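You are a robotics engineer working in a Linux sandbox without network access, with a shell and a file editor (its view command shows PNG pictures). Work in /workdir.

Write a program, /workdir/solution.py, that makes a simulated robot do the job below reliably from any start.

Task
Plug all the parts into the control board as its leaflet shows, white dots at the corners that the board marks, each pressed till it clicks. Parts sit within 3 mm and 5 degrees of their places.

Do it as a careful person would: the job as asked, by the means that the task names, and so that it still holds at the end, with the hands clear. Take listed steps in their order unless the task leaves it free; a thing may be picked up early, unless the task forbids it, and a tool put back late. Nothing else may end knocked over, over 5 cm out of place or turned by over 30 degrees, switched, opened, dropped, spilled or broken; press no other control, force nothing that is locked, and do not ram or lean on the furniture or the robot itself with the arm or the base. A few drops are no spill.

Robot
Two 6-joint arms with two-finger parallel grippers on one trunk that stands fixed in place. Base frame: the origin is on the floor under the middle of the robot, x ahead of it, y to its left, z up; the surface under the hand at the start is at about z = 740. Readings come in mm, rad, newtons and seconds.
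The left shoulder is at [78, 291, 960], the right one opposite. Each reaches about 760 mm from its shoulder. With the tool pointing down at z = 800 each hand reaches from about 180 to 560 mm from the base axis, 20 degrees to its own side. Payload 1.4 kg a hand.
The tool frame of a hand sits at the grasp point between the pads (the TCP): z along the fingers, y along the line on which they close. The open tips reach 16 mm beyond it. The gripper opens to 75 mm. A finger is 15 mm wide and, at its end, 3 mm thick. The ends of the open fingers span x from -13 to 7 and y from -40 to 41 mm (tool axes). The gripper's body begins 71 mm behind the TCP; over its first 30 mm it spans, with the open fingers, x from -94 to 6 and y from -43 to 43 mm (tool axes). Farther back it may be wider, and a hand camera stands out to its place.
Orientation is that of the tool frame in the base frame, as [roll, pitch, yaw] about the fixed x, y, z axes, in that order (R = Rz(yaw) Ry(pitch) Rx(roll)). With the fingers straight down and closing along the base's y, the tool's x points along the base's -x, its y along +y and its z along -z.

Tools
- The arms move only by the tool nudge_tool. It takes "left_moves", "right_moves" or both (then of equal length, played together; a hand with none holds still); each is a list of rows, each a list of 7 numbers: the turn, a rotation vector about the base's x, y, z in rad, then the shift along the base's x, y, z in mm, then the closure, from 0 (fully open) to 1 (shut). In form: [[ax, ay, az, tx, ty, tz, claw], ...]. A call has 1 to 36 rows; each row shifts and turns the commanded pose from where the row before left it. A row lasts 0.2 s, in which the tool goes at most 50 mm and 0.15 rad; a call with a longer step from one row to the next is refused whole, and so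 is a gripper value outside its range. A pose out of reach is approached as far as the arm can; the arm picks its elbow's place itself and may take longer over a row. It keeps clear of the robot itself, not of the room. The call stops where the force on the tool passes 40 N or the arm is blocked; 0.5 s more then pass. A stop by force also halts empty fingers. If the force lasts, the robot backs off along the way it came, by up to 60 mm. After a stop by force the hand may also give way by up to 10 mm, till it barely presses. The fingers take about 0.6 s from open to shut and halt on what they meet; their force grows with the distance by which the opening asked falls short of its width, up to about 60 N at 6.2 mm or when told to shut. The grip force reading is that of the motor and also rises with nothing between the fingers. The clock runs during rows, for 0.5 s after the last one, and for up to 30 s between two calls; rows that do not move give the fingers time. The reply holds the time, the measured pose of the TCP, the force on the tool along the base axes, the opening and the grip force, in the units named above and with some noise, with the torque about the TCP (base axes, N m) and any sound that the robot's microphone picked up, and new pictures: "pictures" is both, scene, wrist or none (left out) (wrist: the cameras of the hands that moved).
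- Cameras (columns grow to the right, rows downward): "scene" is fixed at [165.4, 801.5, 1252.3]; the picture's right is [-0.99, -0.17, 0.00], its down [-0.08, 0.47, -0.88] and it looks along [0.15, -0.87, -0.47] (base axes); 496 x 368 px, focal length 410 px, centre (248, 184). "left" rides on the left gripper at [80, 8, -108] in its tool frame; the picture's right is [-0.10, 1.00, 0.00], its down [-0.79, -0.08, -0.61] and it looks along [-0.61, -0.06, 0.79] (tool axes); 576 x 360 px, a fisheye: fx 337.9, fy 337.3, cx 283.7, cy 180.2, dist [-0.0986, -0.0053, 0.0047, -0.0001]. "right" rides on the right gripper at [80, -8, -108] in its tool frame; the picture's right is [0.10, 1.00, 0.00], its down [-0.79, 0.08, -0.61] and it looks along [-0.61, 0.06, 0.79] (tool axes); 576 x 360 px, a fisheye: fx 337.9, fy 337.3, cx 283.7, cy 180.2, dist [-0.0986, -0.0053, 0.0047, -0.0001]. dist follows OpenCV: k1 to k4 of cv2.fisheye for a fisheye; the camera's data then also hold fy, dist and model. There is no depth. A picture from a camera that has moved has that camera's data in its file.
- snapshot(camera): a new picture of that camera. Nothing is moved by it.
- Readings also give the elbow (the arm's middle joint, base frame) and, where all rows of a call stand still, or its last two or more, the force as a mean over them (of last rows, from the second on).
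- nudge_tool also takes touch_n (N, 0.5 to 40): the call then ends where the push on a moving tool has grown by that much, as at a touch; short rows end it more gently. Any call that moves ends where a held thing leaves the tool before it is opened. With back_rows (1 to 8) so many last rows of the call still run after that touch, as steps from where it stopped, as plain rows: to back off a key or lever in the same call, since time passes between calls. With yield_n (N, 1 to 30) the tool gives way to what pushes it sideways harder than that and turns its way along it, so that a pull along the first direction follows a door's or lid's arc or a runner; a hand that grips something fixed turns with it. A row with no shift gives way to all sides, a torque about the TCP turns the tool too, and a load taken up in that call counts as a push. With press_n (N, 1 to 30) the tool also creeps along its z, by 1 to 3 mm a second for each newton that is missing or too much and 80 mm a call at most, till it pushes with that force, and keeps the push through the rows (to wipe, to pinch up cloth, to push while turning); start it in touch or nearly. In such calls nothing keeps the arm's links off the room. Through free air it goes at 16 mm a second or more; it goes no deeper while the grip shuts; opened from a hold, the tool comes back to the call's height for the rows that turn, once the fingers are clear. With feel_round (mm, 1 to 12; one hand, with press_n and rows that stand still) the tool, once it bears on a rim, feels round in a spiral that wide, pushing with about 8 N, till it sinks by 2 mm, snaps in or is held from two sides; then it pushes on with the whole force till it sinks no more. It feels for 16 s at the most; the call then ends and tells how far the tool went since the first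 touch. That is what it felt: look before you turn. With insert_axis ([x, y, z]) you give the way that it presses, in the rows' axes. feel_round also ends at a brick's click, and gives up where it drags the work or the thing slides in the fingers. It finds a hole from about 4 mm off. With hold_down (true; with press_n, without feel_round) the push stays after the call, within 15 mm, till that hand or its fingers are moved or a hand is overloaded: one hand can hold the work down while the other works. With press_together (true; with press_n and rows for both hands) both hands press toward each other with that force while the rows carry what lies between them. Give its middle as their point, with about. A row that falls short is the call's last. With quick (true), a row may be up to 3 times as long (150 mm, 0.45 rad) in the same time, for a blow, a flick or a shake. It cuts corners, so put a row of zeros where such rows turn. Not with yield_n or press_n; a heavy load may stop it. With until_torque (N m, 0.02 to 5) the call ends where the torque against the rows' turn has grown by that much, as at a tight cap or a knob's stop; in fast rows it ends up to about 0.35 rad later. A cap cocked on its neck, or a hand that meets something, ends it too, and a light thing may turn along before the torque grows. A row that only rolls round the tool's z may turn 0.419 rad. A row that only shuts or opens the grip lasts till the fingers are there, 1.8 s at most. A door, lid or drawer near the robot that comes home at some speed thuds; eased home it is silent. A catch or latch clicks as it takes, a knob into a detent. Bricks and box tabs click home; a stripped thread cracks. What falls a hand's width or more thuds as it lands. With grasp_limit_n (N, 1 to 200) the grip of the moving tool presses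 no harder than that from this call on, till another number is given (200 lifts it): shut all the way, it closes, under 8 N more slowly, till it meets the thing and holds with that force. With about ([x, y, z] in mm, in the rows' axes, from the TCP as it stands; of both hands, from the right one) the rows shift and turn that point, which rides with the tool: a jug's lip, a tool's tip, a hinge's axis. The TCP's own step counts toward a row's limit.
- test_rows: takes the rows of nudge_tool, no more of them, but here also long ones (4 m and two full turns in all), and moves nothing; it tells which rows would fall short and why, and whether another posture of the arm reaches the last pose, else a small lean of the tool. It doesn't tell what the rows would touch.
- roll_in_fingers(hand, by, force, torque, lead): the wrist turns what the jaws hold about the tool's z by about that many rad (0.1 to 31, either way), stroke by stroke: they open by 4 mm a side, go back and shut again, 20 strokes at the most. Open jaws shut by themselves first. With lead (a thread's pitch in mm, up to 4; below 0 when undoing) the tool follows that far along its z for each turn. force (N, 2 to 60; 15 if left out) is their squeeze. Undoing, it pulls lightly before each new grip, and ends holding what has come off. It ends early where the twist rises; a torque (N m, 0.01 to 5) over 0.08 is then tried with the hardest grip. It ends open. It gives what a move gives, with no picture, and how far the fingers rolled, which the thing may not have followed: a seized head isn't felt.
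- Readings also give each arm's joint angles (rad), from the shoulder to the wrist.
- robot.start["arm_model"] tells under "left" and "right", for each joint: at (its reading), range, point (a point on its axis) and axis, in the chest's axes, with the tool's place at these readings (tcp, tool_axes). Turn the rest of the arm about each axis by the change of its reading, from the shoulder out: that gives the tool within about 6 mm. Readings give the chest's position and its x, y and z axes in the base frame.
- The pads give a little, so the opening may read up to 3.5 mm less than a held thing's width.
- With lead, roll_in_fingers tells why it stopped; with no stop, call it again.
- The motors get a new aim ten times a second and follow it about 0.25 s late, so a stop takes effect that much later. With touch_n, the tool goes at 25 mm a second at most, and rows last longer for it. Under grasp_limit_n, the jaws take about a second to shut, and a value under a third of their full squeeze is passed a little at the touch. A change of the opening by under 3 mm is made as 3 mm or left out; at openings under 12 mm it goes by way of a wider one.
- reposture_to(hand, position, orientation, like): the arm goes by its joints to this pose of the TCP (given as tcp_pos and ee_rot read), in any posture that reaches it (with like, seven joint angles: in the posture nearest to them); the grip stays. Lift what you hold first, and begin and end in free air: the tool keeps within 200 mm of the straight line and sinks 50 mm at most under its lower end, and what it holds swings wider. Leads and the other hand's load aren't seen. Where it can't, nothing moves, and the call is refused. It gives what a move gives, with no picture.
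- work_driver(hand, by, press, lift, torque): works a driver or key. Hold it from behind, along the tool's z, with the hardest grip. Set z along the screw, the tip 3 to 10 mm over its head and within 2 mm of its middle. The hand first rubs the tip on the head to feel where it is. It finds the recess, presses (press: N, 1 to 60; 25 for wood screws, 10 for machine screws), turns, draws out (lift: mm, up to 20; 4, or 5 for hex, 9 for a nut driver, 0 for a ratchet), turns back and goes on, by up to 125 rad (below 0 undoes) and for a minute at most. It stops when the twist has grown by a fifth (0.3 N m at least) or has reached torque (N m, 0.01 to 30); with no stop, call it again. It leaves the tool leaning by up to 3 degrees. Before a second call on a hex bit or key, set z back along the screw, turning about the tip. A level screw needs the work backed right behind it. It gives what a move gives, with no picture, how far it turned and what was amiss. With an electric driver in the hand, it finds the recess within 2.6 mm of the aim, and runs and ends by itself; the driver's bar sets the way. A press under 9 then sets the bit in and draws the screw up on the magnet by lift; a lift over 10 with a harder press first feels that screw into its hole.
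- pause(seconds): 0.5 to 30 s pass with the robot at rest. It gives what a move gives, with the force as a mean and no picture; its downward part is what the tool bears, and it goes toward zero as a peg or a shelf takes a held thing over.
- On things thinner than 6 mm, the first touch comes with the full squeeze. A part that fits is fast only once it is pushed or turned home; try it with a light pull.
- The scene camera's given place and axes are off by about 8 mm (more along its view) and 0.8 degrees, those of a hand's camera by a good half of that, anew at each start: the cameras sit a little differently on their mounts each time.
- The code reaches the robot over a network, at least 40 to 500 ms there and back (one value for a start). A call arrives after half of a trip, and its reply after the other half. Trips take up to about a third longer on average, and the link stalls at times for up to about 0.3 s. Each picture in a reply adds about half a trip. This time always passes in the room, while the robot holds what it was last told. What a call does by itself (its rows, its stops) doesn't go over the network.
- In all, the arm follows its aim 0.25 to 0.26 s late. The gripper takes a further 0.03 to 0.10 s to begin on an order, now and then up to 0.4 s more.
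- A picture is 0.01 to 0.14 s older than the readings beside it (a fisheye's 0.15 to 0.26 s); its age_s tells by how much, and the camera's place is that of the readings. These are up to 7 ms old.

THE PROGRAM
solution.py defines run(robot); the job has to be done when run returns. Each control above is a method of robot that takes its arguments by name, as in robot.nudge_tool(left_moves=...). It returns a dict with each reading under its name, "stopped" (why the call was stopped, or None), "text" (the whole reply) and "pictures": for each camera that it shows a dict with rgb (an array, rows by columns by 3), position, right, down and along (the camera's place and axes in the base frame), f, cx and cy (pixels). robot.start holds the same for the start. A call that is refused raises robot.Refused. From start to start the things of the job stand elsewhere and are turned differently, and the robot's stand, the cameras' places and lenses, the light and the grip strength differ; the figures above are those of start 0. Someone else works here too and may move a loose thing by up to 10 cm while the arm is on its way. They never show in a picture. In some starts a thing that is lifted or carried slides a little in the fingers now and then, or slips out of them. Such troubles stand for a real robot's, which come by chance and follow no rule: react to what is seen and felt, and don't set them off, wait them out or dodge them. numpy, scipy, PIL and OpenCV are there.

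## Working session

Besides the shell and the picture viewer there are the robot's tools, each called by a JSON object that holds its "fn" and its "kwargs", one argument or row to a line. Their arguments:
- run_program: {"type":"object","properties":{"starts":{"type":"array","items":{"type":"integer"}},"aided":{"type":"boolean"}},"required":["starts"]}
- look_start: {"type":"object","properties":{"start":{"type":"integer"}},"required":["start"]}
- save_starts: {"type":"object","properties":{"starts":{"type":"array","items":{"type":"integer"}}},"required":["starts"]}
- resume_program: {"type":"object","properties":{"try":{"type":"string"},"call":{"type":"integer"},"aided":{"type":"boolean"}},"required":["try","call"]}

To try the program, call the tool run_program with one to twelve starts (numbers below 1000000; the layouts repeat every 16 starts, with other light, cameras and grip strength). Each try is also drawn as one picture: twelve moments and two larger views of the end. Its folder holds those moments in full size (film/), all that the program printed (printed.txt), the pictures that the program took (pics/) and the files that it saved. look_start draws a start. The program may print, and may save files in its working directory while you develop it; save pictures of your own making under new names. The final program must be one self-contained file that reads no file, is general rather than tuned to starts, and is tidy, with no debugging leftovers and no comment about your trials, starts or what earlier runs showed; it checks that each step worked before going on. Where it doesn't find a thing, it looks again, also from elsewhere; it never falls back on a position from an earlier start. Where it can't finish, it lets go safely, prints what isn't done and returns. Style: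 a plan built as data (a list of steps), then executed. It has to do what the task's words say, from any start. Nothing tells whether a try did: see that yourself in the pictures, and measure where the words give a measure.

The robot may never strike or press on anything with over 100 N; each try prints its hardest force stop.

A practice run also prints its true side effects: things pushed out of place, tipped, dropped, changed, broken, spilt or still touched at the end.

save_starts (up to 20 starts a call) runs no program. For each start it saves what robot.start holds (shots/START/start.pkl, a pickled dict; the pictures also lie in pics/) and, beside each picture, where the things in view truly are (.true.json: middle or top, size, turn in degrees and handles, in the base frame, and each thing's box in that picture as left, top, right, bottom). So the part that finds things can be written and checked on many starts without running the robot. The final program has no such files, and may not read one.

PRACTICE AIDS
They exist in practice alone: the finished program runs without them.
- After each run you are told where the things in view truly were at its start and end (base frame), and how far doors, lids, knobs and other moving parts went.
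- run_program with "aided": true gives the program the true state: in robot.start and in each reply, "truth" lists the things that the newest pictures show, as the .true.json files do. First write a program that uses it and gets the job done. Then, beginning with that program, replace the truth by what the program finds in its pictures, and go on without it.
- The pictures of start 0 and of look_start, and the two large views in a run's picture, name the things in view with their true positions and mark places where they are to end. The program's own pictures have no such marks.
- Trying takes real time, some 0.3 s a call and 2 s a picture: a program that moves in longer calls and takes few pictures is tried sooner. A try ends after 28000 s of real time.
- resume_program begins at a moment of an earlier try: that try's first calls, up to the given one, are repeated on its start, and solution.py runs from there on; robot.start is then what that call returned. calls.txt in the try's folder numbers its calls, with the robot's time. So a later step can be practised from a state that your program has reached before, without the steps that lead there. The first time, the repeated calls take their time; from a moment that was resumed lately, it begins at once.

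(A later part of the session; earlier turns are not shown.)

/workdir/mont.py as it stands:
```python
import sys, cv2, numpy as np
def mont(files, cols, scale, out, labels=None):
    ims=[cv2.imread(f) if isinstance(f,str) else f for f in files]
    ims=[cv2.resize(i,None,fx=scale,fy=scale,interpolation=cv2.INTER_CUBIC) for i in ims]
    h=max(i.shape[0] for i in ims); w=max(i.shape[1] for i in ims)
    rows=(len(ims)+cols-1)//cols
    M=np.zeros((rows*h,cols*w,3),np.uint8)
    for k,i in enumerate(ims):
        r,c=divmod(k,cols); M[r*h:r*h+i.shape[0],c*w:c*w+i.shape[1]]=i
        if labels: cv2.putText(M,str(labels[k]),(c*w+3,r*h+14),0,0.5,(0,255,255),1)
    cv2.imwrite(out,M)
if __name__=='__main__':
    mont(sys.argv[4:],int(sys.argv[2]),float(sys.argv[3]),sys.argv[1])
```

```bash
cd /workdir; wc -l src/*.py; cat dev.py; cat harness.py
```

```text
    66 src/a_head.py
    37 src/b_shapes.py
   111 src/c_model.py
   109 src/d_render.py
   165 src/e_compare.py
   397 src/e_find.py
    59 src/f_kin.py
   375 src/g_hand.py
   292 src/h_plan.py
   250 src/i_work.py
   303 src/j_move.py
    46 src/k_run.py
     4 src/z_dev.py
  2214 total
import glob,pickle,sys,time,warnings
import mont
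def load(skip=()):
    src=''.join(open(f).read() for f in sorted(glob.glob('/workdir/src/*.py')) if f.split('/')[-1][0] not in skip)
    open('/workdir/built.py','w').write(src)
load()
from built import *
np.set_printoptions(precision=2,suppress=True,linewidth=170)
def views(run):
    return [e for e in pickle.load(open(f'/workdir/runs/{run}/log.pkl','rb')) if e['r']['pictures']]
def campose(p):
    u,_,v=np.linalg.svd(np.array([p['right'],p['down'],p['along']]).T); return pose(u@v,p['position'])
def toolpose(r,side): return pose(Rotation.from_euler('xyz',r[side+'_ee_rot']).as_matrix(),r[side+'_tcp_pos'])
def overlay(lens,rgb,camera,bodies,window=(0,0,576,360),k=2):
    d=draw(lens,camera,bodies,window,2); im=cv2.resize(rgb[window[1]:window[3],window[0]:window[2]],None,fx=2,fy=2,interpolation=cv2.INTER_CUBIC)[...,::-1].copy()
    f=d.face; e=(f!=np.roll(f,1,0))|(f!=np.roll(f,1,1)); e&=(np.indices(f.shape).sum(0)%2==0); im[e]=(255,0,255)
    return im
"""dev harness: logs calls, traces, checkpoints"""
import sys; sys.path.insert(0,'/workdir')
import os,pickle,time,copyreg,io
import built
from built import *
cv2.setNumThreads(1)
def fmt(x):
    if isinstance(x,(float,np.floating)): return f'{x:.2f}'
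    if isinstance(x,(np.ndarray,tuple,list)): return '['+' '.join(fmt(v) for v in x)+']'
    return str(x)
class Log:
    def __init__(s,robot,n=0): s.robot=robot; s.start=robot.start; s.Refused=robot.Refused; s.n=n; s.t=0; s.last=robot.start; s.f=open('trace.txt','w'); s.c=open('replies.txt','w'); s.p=open('calls.pkl','wb'); pickle.dump(('start',{},{a:b for a,b in robot.start.items() if a not in('pictures','text')}),s.p)
    def __getattr__(s,name):
        def f(**k):
            r=getattr(s.robot,name)(**k); s.n+=1; s.t=r.get('time_s',s.t); s.last=r
            s.c.write(f"#{s.n} {name} { {a:(len(b) if 'moves' in a else b) for a,b in k.items()} }\n{r['text']}\n"); s.c.flush()
            pickle.dump((name,k,{a:b for a,b in r.items() if a not in('pictures','text')}),s.p); s.p.flush()
            if r.get('stopped'): trace('STOPPED',r['stopped'])
            return r
        return f
R=None
def trace(*a): R.f.write(f'{R.n} {R.t:.0f}s c{time.process_time():.0f} '+' '.join(map(fmt,a))+'\n'); R.f.flush()
def keep(tag,hand,W,extra=None):
    if tag=='look' and not KEEP_LOOK: return
    p=hand.reply['pictures'].get(hand.side)
    if not p: return
    d=dict(extra=extra,cal=hand.calibration.bench_place(),tag=tag,n=R.n,side=hand.side,p=dict(p,rgb=cv2.imencode('.png',p['rgb'])[1]),tool=hand.tool(),mount=hand.mount,gap=hand.gap,place=W.place,truth=hand.reply.get('truth'),joints=hand.joints,
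        board=W.board,parts=[(q.kind.name,q.frame if q.seat is None else W.board@q.seat,q.grip,q.seat is not None) for q in W.parts])
    os.makedirs('keep',exist_ok=True); pickle.dump(d,open(f'keep/{R.n:04d}_{tag}.pkl','wb'))
KEEP_LOOK=False
built.trace=trace; built.keep=keep
class P(pickle.Pickler):
    def persistent_id(s,o):
        if isinstance(o,Log): return 'robot'
        if o is R.Refused: return 'refused'
        if isinstance(o,Kind): return 'k'+o.name
        if isinstance(o,Terrain): return 'terrain'
        if isinstance(o,np.ndarray) and o.size>40000: return 'big'
KINDS={}
class U(pickle.Unpickler):
    def persistent_load(s,i):
        if i=='robot': return R
        if i[0]=='k':
            if i not in KINDS: KINDS[i]=Kind(i[1:])
            return KINDS[i]
def checkpoint(W,extra=None):
    os.makedirs('ck',exist_ok=True); P(open(f'ck/{R.n}.pkl','wb')).dump((W,extra)); trace('CHECKPOINT')
built.checkpoint=checkpoint
def begin(robot,n=0):
    global R; R=Log(robot,n); return R
def restore(robot,run,n):
    begin(robot,n); W,extra=U(open(f'/workdir/runs/{run}/ck/{n}.pkl','rb')).load()
    for h in W.hands: h.lens.grids={}
    W.refusal=robot.Refused; W.map_terrain(); return W,extra
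TW=np.repeat([DEG,1],3)
import traceback,resource
def go():
    try: built.run(R)
    except Exception: trace('CRASH',traceback.format_exc()); print('crash')
    print('cpu',int(time.process_time()),'MB',resource.getrusage(0).ru_maxrss//1024)
def whole(robot): begin(robot); go()
def resume(robot,run,n,count=99):
    W,left=restore(robot,run,n); built.Workshop.__init__=lambda *a:None; built.resumed=lambda *a:(W,PLAN[-left:][:count]); go()
```

```bash
cd /workdir; cat src/a_head.py src/b_shapes.py src/c_model.py src/d_render.py
```

```text
"""Plugs the fifteen loose parts into the control board in the order of its leaflet.

Lengths are in mm. Poses are 4 x 4 matrices. The bench frame has its origin on the blue mat under
the middle of the board, x away from the robot, y to its left and z up.
"""
import functools
import itertools
from collections import namedtuple

import cv2
import numpy as np
from scipy.ndimage import map_coordinates
from scipy.optimize import least_squares, linear_sum_assignment
from scipy.spatial import ConvexHull
from scipy.spatial.transform import Rotation

DEG = np.pi / 180


# ---------------------------------------------------------------- poses

def turn(vector):
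    return cv2.Rodrigues(np.array(vector, float))[0]


def turn_vector(rotation):
    return Rotation.from_matrix(rotation).as_rotvec()


def pose(rotation=None, place=(0, 0, 0)):
    result = np.eye(4)
    if rotation is not None:
        result[:3, :3] = rotation
    result[:3, 3] = place
    return result


def shift(x=0.0, y=0.0, z=0.0):
    return pose(None, (x, y, z))


def spin(axis, degrees):
    return pose(turn(np.eye(3)["xyz".index(axis)] * degrees * DEG))


def inverse(frame):
    return pose(frame[:3, :3].T, -frame[:3, :3].T @ frame[:3, 3])


def carry(frame, points):
    return np.asarray(points, float) @ frame[:3, :3].T + frame[:3, 3]


def moved(frame, twist):
    """The frame turned about its own origin and shifted, both along the outer axes."""
    return pose(turn(twist[:3]) @ frame[:3, :3], frame[:3, 3] + twist[3:])


def twist_between(start, end):
    return np.r_[turn_vector(end[:3, :3] @ start[:3, :3].T), end[:3, 3] - start[:3, 3]]


def apart(a, b):
    """Distance in mm and angle in degrees between two poses."""
    twist = twist_between(a, b)
    return np.linalg.norm(twist[3:]), np.linalg.norm(twist[:3]) / DEG


# ---------------------------------------------------------------- shapes

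Solid = namedtuple("Solid", "material x y z form", defaults=[None])


class Shape:
    """A rigid set of solids. Their form is None for a box, "round" for an upright cylinder, or a hull."""

    def __init__(self, solids):
        solids = [Solid(*solid) for solid in solids]
        self.materials = np.array([MATERIALS.index(s.material) for s in solids])
        self.low, self.high = np.array([(s.x, s.y, s.z) for s in solids], float).transpose(2, 0, 1)
        self.forms = [s.form for s in solids]
        steps = np.array(list(itertools.product((0, 0.5, 1), repeat=3)))
        self.lattice = self.low[:, None] + steps * (self.high - self.low)[:, None]


def hull(material, corners):
    planes = np.unique(ConvexHull(corners).equations.round(5), axis=0)
    return material, *zip(np.min(corners, 0), np.max(corners, 0)), planes.astype(np.float32)


def box(material, x, y, size_x, size_y, bottom, top):
    return material, (x - size_x / 2, x + size_x / 2), (y - size_y / 2, y + size_y / 2), (bottom, top)


def cylinder(material, x, y, diameter, bottom, top):
    return box(material, x, y, diameter, diameter, bottom, top) + ("round",)


def walls(material, x, y, size_x, size_y, thickness, bottom, top):
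    """Four walls round an opening of the given size."""
    return [solid for side in (-1, 1) for solid in (
        box(material, x + side * (size_x + thickness) / 2, y, thickness, size_y + 2 * thickness, bottom, top),
        box(material, x, y + side * (size_y + thickness) / 2, size_x, thickness, bottom, top))]


PALETTE = dict(void=(120, 120, 120), table=(200, 188, 172), cutting=(61, 95, 76), mat=(82, 110, 145),
               wood=(185, 130, 75), plate=(69, 70, 74), pcb=(49, 101, 70), black=(52, 51, 53),
               white=(230, 230, 230), print=(150, 172, 150), green=(60, 155, 81), orange=(238, 133, 50),
               grey=(112, 113, 117), metal=(170, 170, 170), yellow=(235, 195, 50), red=(215, 53, 46),
               blue=(32, 72, 165), azure=(56, 90, 168), navy=(60, 66, 78))
MATERIALS = list(PALETTE)
COLOURS = np.array(list(PALETTE.values()), float)

# ---------------------------------------------------------------- the bench

TABLE, BOARD_TOP, RIM = -8.0, 17.6, 8.0
MAT = (-180.4, 159.5), (-299.5, 301)
Socket = namedtuple("Socket", "x y size_x size_y material dotted print_width")
SOCKETS = {
    "CPU": Socket(-44, -36, 18.2, 44.2, "black", True, 11),
    "DRV A": Socket(4, 16, 16.2, 22.3, "black", True, 17),
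    "DRV B": Socket(4, -20, 16.2, 22.3, "black", True, 17),
    "5 V": Socket(4, -56, 21.1, 15.1, "black", True, 8),
    "RX": Socket(4, -90, 13.2, 21.1, "black", True, 7.5),
    "K1": Socket(4, 88, 13.2, 20.4, "black", False, 7),
    "K2": Socket(4, 52, 13.2, 20.4, "black", False, 7),
    "SENSORS": Socket(46, -70, 9.5, 32.1, "grey", True, 24),
    "POWER": Socket(46, -8, 9.5, 24.4, "orange", True, 20),
    "MOTOR B": Socket(46, 46, 9.5, 17.0, "green", True, 22),
    "MOTOR A": Socket(46, 88, 9.5, 17.0, "green", True, 22),
    "50 A": Socket(-44, 12, 4.7, 26.6, "white", False, 11),
    "40 A": Socket(-44, 50, 4.7, 26.6, "white", False, 11),
    "30 A": Socket(-44, 88, 4.7, 26.6, "white", False, 11),
}
SHAFT = (-44, -88)
HOLDERS = [(110, 216, 18.2, 44.6), (45, 165.7, 15.3, 21.6), (45, 246, 13.4, 21.3), (-25.2, 165.7, 16.4, 22.5),
           (-25.2, 246, 16.4, 22.5), (-95.3, 165.7, 20.6, 13.4), (-95.3, 246, 13.5, 20.4),
           (110, -209.3, 9, 31.5), (40, -169.6, 9, 16.3), (40, -249.3, 9, 16.3), (-27.6, -169.6, 9, 23.8),
           (-94.6, -174.7, 4.5, 26.6), (-94.6, -254.4, 4.5, 26.6), (-150, -174.7, 4.5, 26.6)]


def board_solids():
    solids = [box("plate", 0, 0, 152, 232, 0, 7.8), box("black", 0, 0, 132, 212, 7.8, BOARD_TOP - 2),
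              box("pcb", 0, 0, 140, 220, BOARD_TOP - 2, BOARD_TOP),
              box("print", 63, 20, 3.5, 61, BOARD_TOP, BOARD_TOP + 0.05),
              box("metal", *SHAFT, 12.7, 12.7, BOARD_TOP, BOARD_TOP + 7),
              cylinder("metal", *SHAFT, 5.8, BOARD_TOP, BOARD_TOP + 22)]
    for s in SOCKETS.values():
        solids += walls(s.material, s.x, s.y, s.size_x, s.size_y, 2, BOARD_TOP, BOARD_TOP + RIM)
        solids.append(box("print", s.x - s.size_x / 2 - 5.7, s.y, 3.8, s.print_width, BOARD_TOP, BOARD_TOP + 0.05))
        if s.dotted:
            solids.append(cylinder("white", s.x - s.size_x / 2 - 3.7, s.y + s.size_y / 2 + 4.2, 5,
                                   BOARD_TOP, BOARD_TOP + 0.1))
    return solids


BOARD = Shape(board_solids())
BENCH = Shape([("table", (-217, 330), (-560, 560), (-38, TABLE - 0.6)),
               ("cutting", (-200.6, 169.8), (-308.6, 310), (TABLE - 0.6, TABLE + 0.4)),
               ("wood", *MAT, (TABLE, -1.6)), ("mat", (-178.5, 157.7), (-297, 298.5), (-1.6, 0))]
              + [wall for holder in HOLDERS for wall in walls("black", *holder, 7, 0, 7.9)])

# Where a part sits on the board, and how far above that it first touches.
Seat = namedtuple("Seat", "frame mouth")
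SEATS = {label: Seat(shift(s.x, s.y, BOARD_TOP), RIM) for label, s in SOCKETS.items()}
SEATS["shaft"] = Seat(shift(*SHAFT, BOARD_TOP + 11.5), 10.5)


# ---------------------------------------------------------------- the parts
# A part's frame has its origin under the middle of its plug, and the bench's axes once it is plugged in.

def dot(x, y, height):
    return cylinder("white", x, y, 4.2, height, height + 0.3)


def fuse(colour):
    return [box("metal", 0, 0, 3.5, 25.4, 0, 10.7), box(colour, 0, 0, 3.7, 7.6, 0.8, 10.7),
            box(colour, 0, 0, 8.9, 29, 10.7, 30), box("metal", 0, 0, 4.6, 7, 30, 30.05)]


def terminal(colour, ways):
    length, places = 7.62 * ways, 7.62 * (np.arange(ways) - (ways - 1) / 2)
    return ([box(colour, 0, 0, 8, length, 0, 8.3), box(colour, 2.9, 0, 15, length, 8.3, 22.2),
             dot(-1, length / 2 - 2.4, 22.2)]
            + [box("black", 10.4, y, 0.2, 3.6, 11.7, 16.1) for y in places]
            + [cylinder("metal", 5.5, y, 4.2, 22.2, 22.3) for y in places])


PART_SOLIDS = {
    "processor": [box("black", 0, 0, 17, 43, 0, 13.6), box("azure", 0, 0, 19, 45, 13.6, 15.2),
                  box("metal", 0, 18.3, 8.8, 8, 15.2, 18.8), box("black", 0, -4.9, 8.4, 8.4, 15.2, 16.2),
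                  box("wood", 0, -15.8, 3.2, 3.9, 15.2, 16.8), box("metal", 2.5, 5.7, 3, 4.4, 15.2, 16.4),
                  dot(-4.4, 11.5, 15.2)],
    "driver": [box("black", 0, 0, 15, 21, 0, 8.5), box("red", 0, 0, 17, 23, 8.5, 10.1),
               box("blue", 0, -3.1, 13.5, 14.3, 10.1, 12.1), box("black", 3.6, 8, 5, 5, 10.1, 13.6),
               cylinder("wood", 3.6, 8, 2.8, 13.6, 13.9), dot(-4.6, 8, 10.1)]
              + [box("blue", 0, -3.1 + 3.3 * fin, 13.5, 1.1, 12.1, 22) for fin in range(-2, 3)],
    "regulator": [box("black", 0, 0, 20, 14, 0, 8.4), box("pcb", 0, 0, 22, 16, 8.4, 10),
                  box("grey", 4.6, 0, 11.5, 11.5, 10, 18), cylinder("metal", -6.2, -3, 7.5, 10, 19),
                  dot(-6.1, 4.9, 10)],
    "receiver": [box("black", 0, 0, 12, 20, 0, 8.3), box("navy", 0, 0, 30, 20, 8.3, 20),
                 box("yellow", 4.3, 0, 17.8, 16.9, 20, 20.1), dot(-12.1, 7.5, 20)],
    "relay": [box("black", 0, 0, 12, 19, 0, 8.6), box("yellow", 0, 0, 15.6, 22.7, 8.6, 30.7)],
    "grey terminal": terminal("grey", 4), "orange terminal": terminal("orange", 3),
    "green terminal": terminal("green", 2),
    "red fuse": fuse("red"), "orange fuse": fuse("orange"), "green fuse": fuse("green"),
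    "knob": [cylinder("black", 0, 0, 20, 0, 16), cylinder("metal", 0, 0, 15, 16, 16.3)],
}

# Each part and its socket, in the leaflet's order.
LEAFLET = [("processor", "CPU"), ("driver", "DRV A"), ("driver", "DRV B"), ("regulator", "5 V"), ("receiver", "RX"),
           ("relay", "K1"), ("relay", "K2"), ("grey terminal", "SENSORS"), ("orange terminal", "POWER"),
           ("green terminal", "MOTOR A"), ("green terminal", "MOTOR B"), ("red fuse", "50 A"),
           ("orange fuse", "40 A"), ("green fuse", "30 A"), ("knob", "shaft")]


# ---------------------------------------------------------------- drawing what a camera should see

class Lens:
    """The fisheye of a hand camera."""

    def __init__(self, picture):
        self.focus = np.array([picture["f"], picture["fy"]])
        self.centre = np.array([picture["cx"], picture["cy"]])
        self.dist = np.r_[picture["dist"][::-1], 1.0]
        self.size = np.array(picture["rgb"].shape[1::-1])
        self.grids = {}

    def project(self, points):
        radius = np.hypot(points[..., 0], points[..., 1]) + 1e-9
        angle = np.minimum(np.arctan2(radius, points[..., 2]), 1.6)
        bent = angle * np.polyval(self.dist, angle * angle)
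        return points[..., :2] * (bent / radius)[..., None] * self.focus + self.centre

    def rays(self, pixels):
        flat = (pixels - self.centre) / self.focus
        bent = np.linalg.norm(flat, axis=-1) + 1e-9
        angles = np.linspace(0, 1.6, 2000)
        angle = np.interp(bent, angles * np.polyval(self.dist, angles ** 2), angles)
        return np.concatenate([flat * (np.sin(angle) / bent)[..., None], np.cos(angle)[..., None]], -1)

    def grid(self, scale):
        """Per pixel of the scaled picture: a jittered ray, and how the pixel follows a point at distance 1."""
        if scale not in self.grids:
            width, height = (self.size * scale).astype(int)
            pixels = np.stack(np.meshgrid(np.arange(width), np.arange(height)), -1)
            jitter = (pixels @ [[0.7549, 0.5698], [0.5698, 0.2451]]) % 1
            rays = self.rays((pixels + jitter) / scale - 0.5)
            slope = np.stack([self.project(rays + e * 1e-4) - self.project(rays) for e in np.eye(3)], -1)
            self.grids[scale] = rays.astype(np.float32), (slope * 1e4 * scale).astype(np.float32)
        return self.grids[scale]


def enter_box(origin, rays, low, high):
    """Distance at which each ray enters the box (inf where it misses) and the axis of that face."""
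    a = [(low[k] - origin[k]) / rays[k] for k in range(3)]
    b = [(high[k] - origin[k]) / rays[k] for k in range(3)]
    x, y, z = map(np.minimum, a, b)
    near = np.maximum(np.maximum(x, y), z)
    far = functools.reduce(np.minimum, map(np.maximum, a, b))
    return np.where((near < far) & (near > 0), near, np.inf), np.where(z == near, 2, y == near)


def enter_cylinder(origin, rays, low, high):
    x, y = origin[0] - (low[0] + high[0]) / 2, origin[1] - (low[1] + high[1]) / 2
    square = rays[0] ** 2 + rays[1] ** 2
    middle = -(x * rays[0] + y * rays[1]) / square
    half = np.sqrt(np.maximum(middle ** 2 - (x * x + y * y - ((high[0] - low[0]) / 2) ** 2) / square, 0))
    a, b = (low[2] - origin[2]) / rays[2], (high[2] - origin[2]) / rays[2]
    cap = np.minimum(a, b)
    near, far = np.maximum(cap, middle - half), np.minimum(np.maximum(a, b), middle + half)
    return np.where((near < far) & (near > 0), near, np.inf), 2 * (cap == near)


def enter_hull(origin, rays, planes):
    slopes = np.tensordot(planes[:, :3], rays, 1)
    reach = -(planes @ np.float32([*origin, 1]))[:, None, None] / slopes
    entries = np.where(slopes < 0, reach, -np.inf)
    near, far = entries.max(0), np.where(slopes < 0, np.inf, reach).min(0)
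    return np.where((near < far) & (near > 0), near, np.inf), np.abs(planes[:, :3]).argmax(1)[entries.argmax(0)]


Drawing = namedtuple("Drawing", "face depth body material upward")


def draw(lens, camera, bodies, window, scale):
    """Casts the rays of a window (left, top, right, bottom) at (shape, pose) pairs.

    Gives each pixel's face and depth, and each face's body, material and slope. Face 0 is the void.
    """
    left, top, right, bottom = (int(edge * scale) for edge in window)
    rays = lens.grid(scale)[0][top:bottom, left:right]
    face = np.zeros(rays.shape[:2], np.int32)
    depth = np.full(rays.shape[:2], 1e4, np.float32)
    owners, materials, upward = [-1], [0], [0.0]
    for index, (shape, frame) in enumerate(bodies):
        view = inverse(camera) @ frame
        pixels = (lens.project(carry(view, shape.lattice)) + 0.5) * scale - (left, top)
        low, high = pixels.min(1), pixels.max(1)
        pad = 1 + 0.04 * (high - low).max(1, keepdims=True)
        low, high = (np.clip(edge, 0, face.shape[::-1]).astype(int) for edge in (low - pad, high + pad + 1))
        seen = np.flatnonzero((high > low).all(1))
        if not len(seen):
            continue
        first, last = low[seen].min(0), high[seen].max(0)
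        patch = rays[first[1]:last[1], first[0]:last[0]]
        local = (view[:3, :3].T.astype(np.float32) @ patch.reshape(-1, 3).T + 1e-9).reshape(3, *patch.shape[:2])
        origin = inverse(view)[:3, 3].tolist()
        for k in seen:
            (u0, v0), (u1, v1) = low[k], high[k]
            part = local[:, v0 - first[1]:v1 - first[1], u0 - first[0]:u1 - first[0]]
            if isinstance(shape.forms[k], np.ndarray):
                distance, axis = enter_hull(origin, part, shape.forms[k])
            else:
                enter = enter_cylinder if shape.forms[k] else enter_box
                distance, axis = enter(origin, part, shape.low[k].tolist(), shape.high[k].tolist())
            nearer = distance < depth[v0:v1, u0:u1]
            np.copyto(depth[v0:v1, u0:u1], distance, where=nearer)
            np.copyto(face[v0:v1, u0:u1], axis + len(owners), where=nearer)
            owners += [index] * 3
            materials += [shape.materials[k]] * 3
            upward += list(frame[2, :3] * np.where(origin > shape.low[k], 1, -1))
    return Drawing(face, depth, np.array(owners), np.array(materials), np.array(upward))
```

```bash
cd /workdir; cat src/h_plan.py src/k_run.py src/z_dev.py
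```

```text
# ---------------------------------------------------------------- what the hand must keep clear of

CLUTTER = Shape([("void", (-183, 102), (327, 560), (TABLE, 24)), cylinder("void", -120, 385, 52, 0, 42),
                 cylinder("void", -20, 390, 28, 0, 68), cylinder("void", -20, 490, 48, 0, 120),
                 cylinder("void", -125, 485, 28, 0, 78), ("void", (-160, 95), (-560, -338), (TABLE, 35)),
                 ("void", (150, 330), (-560, -318), (TABLE, 60)), ("void", (175, 330), (335, 560), (TABLE, 50))])
TRUNK = Shape([("void", (-200, 164), (-470, 470), (0, 856)), cylinder("void", 60, 300, 110, 0, 1000),
               cylinder("void", 60, -300, 110, 0, 1000)])


def leaflet(loose):
    """Steps that enclose the leaning leaflet wherever it stands; it is behind every loose part."""
    solids = []
    for y in range(-260, 330, 30):
        foot = max([175] + [x + 28 for x, beside, _ in loose if abs(beside - y - 15) < 65])
        solids += [("void", (foot + z / 2, 400), (y, y + 30), (0, z + 20)) for z in range(0, 260, 20)]
    return Shape(solids)


def hand_points():
    """Rows of x, y, z in the tool frame, the shares of the shut and open gap to add to y, and 1 if far from the tips."""
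    rows = []
    for z in (*np.arange(FINGER_TIP, -14, -3.5), *np.arange(-18, -60, -6)):
        edge, pad, back = (np.interp(-z, -FINGER_SECTIONS[:, 0], column) for column in FINGER_SECTIONS.T[1:])
        for x, sign in itertools.product(np.linspace(FINGER_FRONT, edge, 4 if z == FINGER_TIP else 2), (0.5, -0.5)):
            rows += [(x, 2 * sign * back, z, 0, sign, z < -37), (x, sign, z, sign, 0, z < -37)]
    body = [(x, y, z) for x in (-94, 7) for y in range(-44, 45, 11) for z in (-62, -85)]
    camera = [(x, y, z) for y in (-18, 0, 18)
              for x, z in ((76, -107), (90, -96), (105, -112), (102, -124), (81, -140), (50, -115), (20, -120))]
    wrist = [(86 * np.cos(angle) - 44, 86 * np.sin(angle), -155) for angle in np.arange(-150, 151, 30) * DEG + np.pi]
    return np.array(rows + [(*point, 0, 0, 1) for point in body + camera + wrist], np.float32)


HAND = hand_points()
FAR = HAND[:, 5] > 0


def hand_at(tools, shut, opened):
    """The hand's points for a stack of tool poses and gaps, as x, y and z arrays."""
    tools = np.asarray(tools, np.float32)
    spread = np.float32(np.multiply.outer(shut, HAND[:, 3]) + np.multiply.outer(opened, HAND[:, 4]))
    return np.moveaxis(tools[:, :3, :3] @ HAND[:, :3].T + tools[:, :3, 3:] + tools[:, :3, 1:2] * spread[..., None, :], 1, 0)


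def height_risk(tight, wide):
    """The cost of the hand's points being so high over the tight and the wide height maps."""
    terms = ((tight[:, ~FAR], (0.4, 2.5), 1.0, np.inf), (wide[:, ~FAR], (-3, 1.5), 1.0, 1.0),
             (tight[:, FAR], (2, 10), 1.5, np.inf), (wide[:, FAR], (-5, 6), 1.0, 1.0))
    return sum(np.interp(heights.min(1), span, (cost, 0), left=beyond) for heights, span, cost, beyond in terms)


class Terrain:
    """Height maps in tenths of a mm, grown sideways by a tight and a wide margin, for the tips and for the rest."""

    MARGINS, LOW, SIZE = (1.5, 4, 5, 12), np.array([-520, -620]), (940, 1240)

    def __init__(self, bodies):
        self.maps = np.full((len(self.MARGINS), *self.SIZE), TABLE * 10, np.int16)
        solids = [points for shape, frame in bodies for points in carry(frame, shape.lattice)]
        for points in sorted(solids, key=lambda points: points[:, 2].max()):
            outline = cv2.convexHull(np.int32((points[:, :2] - self.LOW)[:, ::-1] * 16).copy())
            for heights, margin in zip(self.maps, self.MARGINS):
                cv2.fillConvexPoly(heights, outline, int(points[:, 2].max() * 10), shift=4)
                cv2.polylines(heights, [outline], True, int(points[:, 2].max() * 10), int(2 * margin) - 1, shift=4)

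    def height(self, level, x, y):
        row, column = (np.clip(k - (low - 0.5), 0, size - 1).astype(np.int32)
                       for k, low, size in zip((x, y), np.float32(self.LOW), self.SIZE))
        return self.maps.ravel()[(level * self.SIZE[0] + row) * self.SIZE[1] + column] * np.float32(0.1)

    def risk(self, tools, shut, opened):
        x, y, z = hand_at(tools, shut, opened)
        return height_risk(z - self.height(2 * FAR, x, y), z - self.height(2 * FAR + 1, x, y))

    def headroom(self, tools, gap, load):
        """For each pose, the least height over the widest map of the hand and of the points that it holds."""
        x, y, z = np.concatenate([hand_at(tools, gap, gap),
                                  np.moveaxis(tools[:, :3, :3] @ load.T + tools[:, :3, 3:], 1, 0)], -1)
        return (z - self.height(3, x, y)).min(1)

    def free_spots(self, radius, count):
        """Level places on the mat with so much room round them, spread out and chiefly near the robot."""
        busy = np.uint8(np.abs(self.maps[0]) > 5)
        room = cv2.distanceTransform(1 - busy, cv2.DIST_L2, 3)[::5, ::5]
        places = np.argwhere(room > radius) * 5 + self.LOW
        merit = np.minimum(room[room > radius], radius + 25) - 0.05 * np.abs(places - (-120, 0)) @ (2, 1)
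        merit[(np.abs(places - (-10, 0)) > (145, 275)).any(1)] = -np.inf
        spots = []
        while len(spots) < count and len(merit) and merit.max() > -np.inf:
            spots.append(places[merit.argmax()])
            merit[np.linalg.norm(places - spots[-1], axis=1) < 45] = -np.inf
        return spots


# ---------------------------------------------------------------- ways to hold a part

Grasps = namedtuple("Grasps", "tool width opening cost lever")
FINGER_SLOPE = np.array([-29.1, 22.7]) / np.hypot(29.1, 22.7)


def grasps_across(kind, axis):
    """For each direction of the fingers, all sound grasps that close along one axis of the part."""
    across = np.delete(np.eye(3), axis, 0)
    cells = np.stack(np.meshgrid(*[np.arange(low + 0.5, high) for low, high in
                                   zip(across @ kind.low, across @ kind.high)]), -1).reshape(-1, 2) @ across
    inside = np.delete((cells[:, None] >= kind.shape.low) & (cells[:, None] <= kind.shape.high), axis, 2).all(2)
    cells, inside = cells[inside.any(1)], inside[inside.any(1)]
    faces = [np.where(inside, ends[:, axis], -99).max(1).astype(np.float32)
             for ends in (kind.shape.high, -kind.shape.low)]
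    offsets = np.stack(np.meshgrid(np.arange(-9, 13.6, 1.5), np.arange(-15, 9.1, 1.5)), -1).reshape(-1, 2)
    for sign, angle in itertools.product((1, -1), np.arange(0, 360, 5) * DEG):
        closing, along = sign * np.eye(3)[axis], np.array([np.cos(angle), np.sin(angle)]) @ across
        axes = np.stack([np.cross(closing, along), closing, along], 1)
        origins = kind.middle + (offsets - (0, 4)) @ axes[:, ::2].T
        x, z = (np.float32(cells @ axes[:, k] - (origins @ axes[:, k])[:, None]) for k in (0, 2))
        outside = np.maximum(np.maximum(x - FINGER_FRONT, z - FINGER_TIP),
                             (x + 5.3) * np.float32(FINGER_SLOPE[0]) + (z - FINGER_TIP) * np.float32(FINGER_SLOPE[1]))
        ends = [np.where(outside < 2.2, face, -99).max(1) for face in faces]
        contact = (outside < -0.3) & (faces[0] > ends[0][:, None] - 1.1) & (faces[1] > ends[1][:, None] - 1.1)
        area = contact.sum(1)
        sound = area > 24
        if not sound.any():
            continue
        centres = contact[sound] @ cells / area[sound, None]
        tools = np.tile(pose(axes), (sound.sum(), 1, 1))
        tools[:, :3, 3] = origins[sound]
        tools[:, axis, 3] = centres[:, axis] = (ends[0] - ends[1])[sound] / 2
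        opening = 2 * np.maximum(kind.high[axis] - tools[:, axis, 3], tools[:, axis, 3] - kind.low[axis]) + 9
        cost = 45 / area[sound] + 0.04 * np.linalg.norm(centres - kind.middle, axis=1) + 0.6 * (axis == 2)
        yield Grasps(tools, (ends[0] + ends[1])[sound], opening, cost, np.linalg.norm(centres[:, :2], axis=1))


@functools.cache
def grasps_for(kind):
    """Of each direction, the grasps that are best while the tips stay over one or two floors of the part."""
    floors = [(rest[2, :3], (kind.corners @ rest[2, :3]).min() + step) for rest in RESTS.values() for step in (0, RIM + 0.5)]
    chosen = []
    for axis in range(3):
        for grasps in grasps_across(kind, axis):
            tips = grasps.tool[:, :3, :3] @ np.array([(FINGER_FRONT, 0, FINGER_TIP), (-5.3, 0, FINGER_TIP)]).T
            tips += grasps.tool[:, :3, 3:]
            risks = [np.interp((up @ tips).min(1) - level, (0.4, 2.5), (1, 0), left=np.inf) for up, level in floors
                     if up @ grasps.tool[0, :3, 2] < -0.5]
            totals = [grasps.cost + a + b for a, b in itertools.combinations_with_replacement(risks, 2)]
            best = sorted({total.argmin() for total in totals if total.min() < np.inf})
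            chosen.append([column[best] for column in grasps])
    return Grasps(*map(np.concatenate, zip(*chosen)))


# ---------------------------------------------------------------- planning the way of one part

Transfer = namedtuple("Transfer", "hand grasp skew target final cost")
HOVER = 35.0
REGRASP = 3.0
FIRM = 23
SKEWS = (0, 8, -8, 16, -16, 24, -24, 32, -32, 40, -40)


def joint_cost(hand, tools):
    joints = hand.calibration.true_joints(tools) - hand.calibration.state[Calibration.OFFSET]
    return np.interp(slack(joints), (0.05, 0.2), (1, 0), left=np.inf) + np.interp(joints[..., 2], (0.45, 0.9), (1.5, 0))


def command_cost(hand, tools, gaps, points, force):
    """The cost of the commands that press with the force at these poses, by how near to being refused they come."""
    joints = hand.calibration.true_joints(tools)
    joints += (deflection(hand.side, joints, points, force) if force else 0) - hand.calibration.state[Calibration.OFFSET]
    x, _, z = hand_at(chain(hand.side, joints)[-1], gaps, gaps)
    room = np.maximum(x - TRUNK.high[0, 0], z - TRUNK.high[0, 2] - 15)[:, HAND[:, 2] > -150].min(1)
    return np.interp(room, (3, 13), (1, 0), left=np.inf) + np.where(slack(joints) > 0.03, 0, np.inf)


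class Route:
    """Finds the cheapest chain of grasps and stops on the mat that takes a part to its socket."""

    def __init__(self, kind, hands, terrain):
        self.kind, self.hands, self.terrain, self.grasps = kind, hands, terrain, grasps_for(kind)

    def reach(self, frames):
        """Rough costs of holding a part at poses with a common up side: a row each, by hand and grasp."""
        grasps, costs = self.grasps, np.full((len(frames), len(self.hands), len(self.grasps.cost)), np.inf, np.float32)
        tools = frames[0] @ grasps.tool
        steep = np.flatnonzero((tools[:, 2, 2] < -0.5) & (np.abs(tools[:, 2, 1]) < 0.65))
        if len(frames) > 1:
            heights = hand_at(tools[steep], grasps.width[steep], grasps.opening[steep])[2]
            risks = height_risk(heights, heights)
            steep, risks = steep[risks < np.inf], risks[risks < np.inf]
        for k, hand in enumerate(self.hands):
            for first in range(0, len(frames), 12):
                costs[first:first + 12, k, steep] = (joint_cost(hand, frames[first:first + 12, None] @ grasps.tool[steep])
                                                     + (risks if len(frames) > 1 else 0))
        return costs.reshape(len(frames), -1)

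    def holds(self, frame, opening, force=0):
        """Exact costs of holding a part at one pose and pressing it down with the force, by hand and grasp."""
        costs = self.reach(frame[None]).reshape(len(self.hands), -1)
        usable = np.flatnonzero(costs.min(0) < np.inf)
        tools = frame @ self.grasps.tool[usable]
        costs[:, usable] += self.terrain.risk(tools, self.grasps.width[usable], opening[usable])
        for row, hand in zip(costs, self.hands):
            usable = np.flatnonzero(row < np.inf)
            tools, plugs = frame @ self.grasps.tool[usable], np.linalg.inv(self.grasps.tool[usable])[:, :3, 3]
            row[usable] += (0.3 * joint_cost(hand, shift(z=HOVER) @ tools)
                            + command_cost(hand, tools, opening[usable], plugs, force))
        return costs.ravel()

    def stops(self, faces):
        """Poses in which the part can be put down on the mat, what each costs, and their rough costs of holding."""
        kind, poses, costs, table = self.kind, [], [], []
        spots = self.terrain.free_spots(np.linalg.norm(kind.high - kind.low) / 2 + 3, 12)
        for face in faces if spots else ():
            frames = np.array([kind.resting(spin("z", yaw) @ RESTS[face], *spot, 0)
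                               for spot in spots for yaw in range(0, 360, 15)])
            base = carry(frames[0], kind.points)
            base = base[base[:, 2] < 1.2]
            stance = min(cv2.minAreaRect(np.float32(base[:, :2]))[1]) + 2.6
            poses += list(frames)
            costs += [REGRASP + 4 * np.clip(kind.centre(frames[0])[2] / stance - 1, 0, 2) ** 2] * len(frames)
            table.append(self.reach(frames))
        return poses, np.float32(costs), np.concatenate(table) if table else np.zeros((0, 0), np.float32)

    def picks(self, frame):
        """By hand and grasp: the cost of picking the part up, the turn that the fingers give it, and their opening.

        They turn it only where no grasp as it lies is an easy one.
        """
        costs, openings = [], []
        for skew in SKEWS:
            turned = skewed(self.kind, frame, skew)
            tools = turned @ self.grasps.tool
            across = ((carry(frame, self.kind.corners) - tools[:, None, :3, 3]) @ tools[:, :3, 1:2])[..., 0]
            openings.append(np.maximum(2 * np.abs(across).max(1) + 7, self.grasps.opening))
            costs.append(self.holds(turned, openings[-1]) + (1.5 + abs(skew) / 10) * (skew != 0))
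            if np.min(costs) < 1.5:
                break
        best, each = np.argmin(costs, 0), np.arange(len(costs[0]))
        return np.min(costs, 0), np.array(SKEWS)[best], np.tile(openings, len(self.hands))[best, each]

    def first_transfer(self, picks, goals, flops, direct):
        """The first transfer of the best chain from one of the picks to one of the goals, or None.

        Grasps like those of the transfers that flopped cost more. Unless it may be direct, the chain has a stop.
        """
        grasps, count = self.grasps, len(self.grasps.cost)
        own = np.float32([grasps.cost + sum(1.2 * (flop.hand is hand) * (grasps.tool[:, :3, 2] @ flop.grasp.tool[:3, 2] > 0.96)
                                            * (grasps.tool[:, :3, 1] @ flop.grasp.tool[:3, 1] > 0.9) for flop in flops)
                          for hand in self.hands]).ravel()
        start, skews, openings = picks
        pressing = 0.12 * grasps.lever + 1.2 * (1 + grasps.tool[:, 2, 2]) + grasps.cost
        endings = np.array([self.holds(goal, grasps.width + 4, FIRM) for goal in goals]) + np.tile(pressing, len(self.hands))
        finish = np.float32(endings.min(0) + own)
        best = (start + finish).argmin()
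        total, target = start[best] + finish[best] if direct else np.inf, None
        for faces in (("upright", "back"), ("upright", "back", "front", "left", "right")):
            if total > (finish.min() + start.min() + REGRASP + 0.5 if len(faces) == 2 else 22):
                total, best, target = min((total, best, target), self.with_stops(start, finish, own, faces),
                                          key=lambda option: option[0])
        if total == np.inf:
            return None
        grasp = Grasps(*(column[best % count] for column in grasps))._replace(opening=openings[best])
        return Transfer(self.hands[best // count], grasp, skews[best],
                        goals[endings[:, best].argmin()] if target is None else target, target is None, total)

    def with_stops(self, start, finish, own, faces):
        """Cost, first grasp and first stop of the best chain with up to three stops."""
        poses, costs, table = self.stops(faces)
        used = np.flatnonzero(table.min(0, initial=np.inf) < np.inf)
        table, exact = table[:, used], set()
        while len(used):
            chains, holding = [], finish[used]
            for _ in range(3):
                onward = table + holding
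                regrasps = onward.argmin(1)
                placing = table + (onward.min(1) + costs)[:, None]
                chains.append((regrasps, placing.argmin(0), placing.min(0) + own[used]))
                holding = chains[-1][2]
            totals = start[used] + [chain[2] for chain in chains]
            depth, first = np.unravel_index(totals.argmin(), totals.shape)
            if totals.min() == np.inf:
                break
            stops, grasp = [], first
            for regrasps, places, _ in chains[depth::-1]:
                stops.append(places[grasp])
                grasp = regrasps[stops[-1]]
            if exact.issuperset(stops):
                return totals.min(), used[first], poses[stops[0]]
            for stop in {near for stop in stops for near in range(stop // 6 * 6, stop // 6 * 6 + 6)} - exact:
                table[stop] = self.holds(poses[stop], self.grasps.opening)[used]
                exact.add(stop)
        return np.inf, 0, None


def clear_hands(shop):
    """Sets down whatever is still held and parks both hands."""
    for hand in shop.hands:
        if hand.load:
            recover(shop, hand)
        hand.closure = 0.0
        if shop.terrain and not hand.parked:
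            shop.park(hand, rest=3)


# ---------------------------------------------------------------- the plan

Step = namedtuple("Step", "title action arguments", defaults=[()])
PLAN = [
    Step("find where the hands' cameras sit", Workshop.prepare),
    Step("find the board and the parts", Workshop.survey),
    Step("bring forward the parts that lie behind the board", fetch_far_parts),
    *[Step(f"plug the {name} into {label}", plug, (name, label)) for name, label in LEAFLET],
]
LAST_STEP = Step("take the hands clear", clear_hands)


def attempt(shop, step):
    """Carries out a step, up to three times if it meets trouble, and tells whether it worked."""
    for _ in range(3):
        try:
            step.action(shop, *step.arguments)
            return True
        except (Trouble, shop.refusal, np.linalg.LinAlgError) as trouble:
            trace("ATTEMPT", trouble)  # dev
            print(f"{step.title}: {trouble}")
    return False


def run(robot):
    shop, left = Workshop(robot), list(PLAN)
    shop, left = resumed(shop, left)  # dev
    while left and attempt(shop, left[0]):
        trace("DONE", left[0].title)  # dev
        left.pop(0)
        checkpoint(shop, len(left))  # dev
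    if not attempt(shop, LAST_STEP):
        left.append(LAST_STEP)
    print("Not done: " + "; ".join(step.title for step in left) if left else "All parts have clicked home.")
def trace(*a): pass  # dev
def keep(*a): pass  # dev
def checkpoint(*a): pass  # dev
def resumed(shop, left): return shop, left  # dev
```

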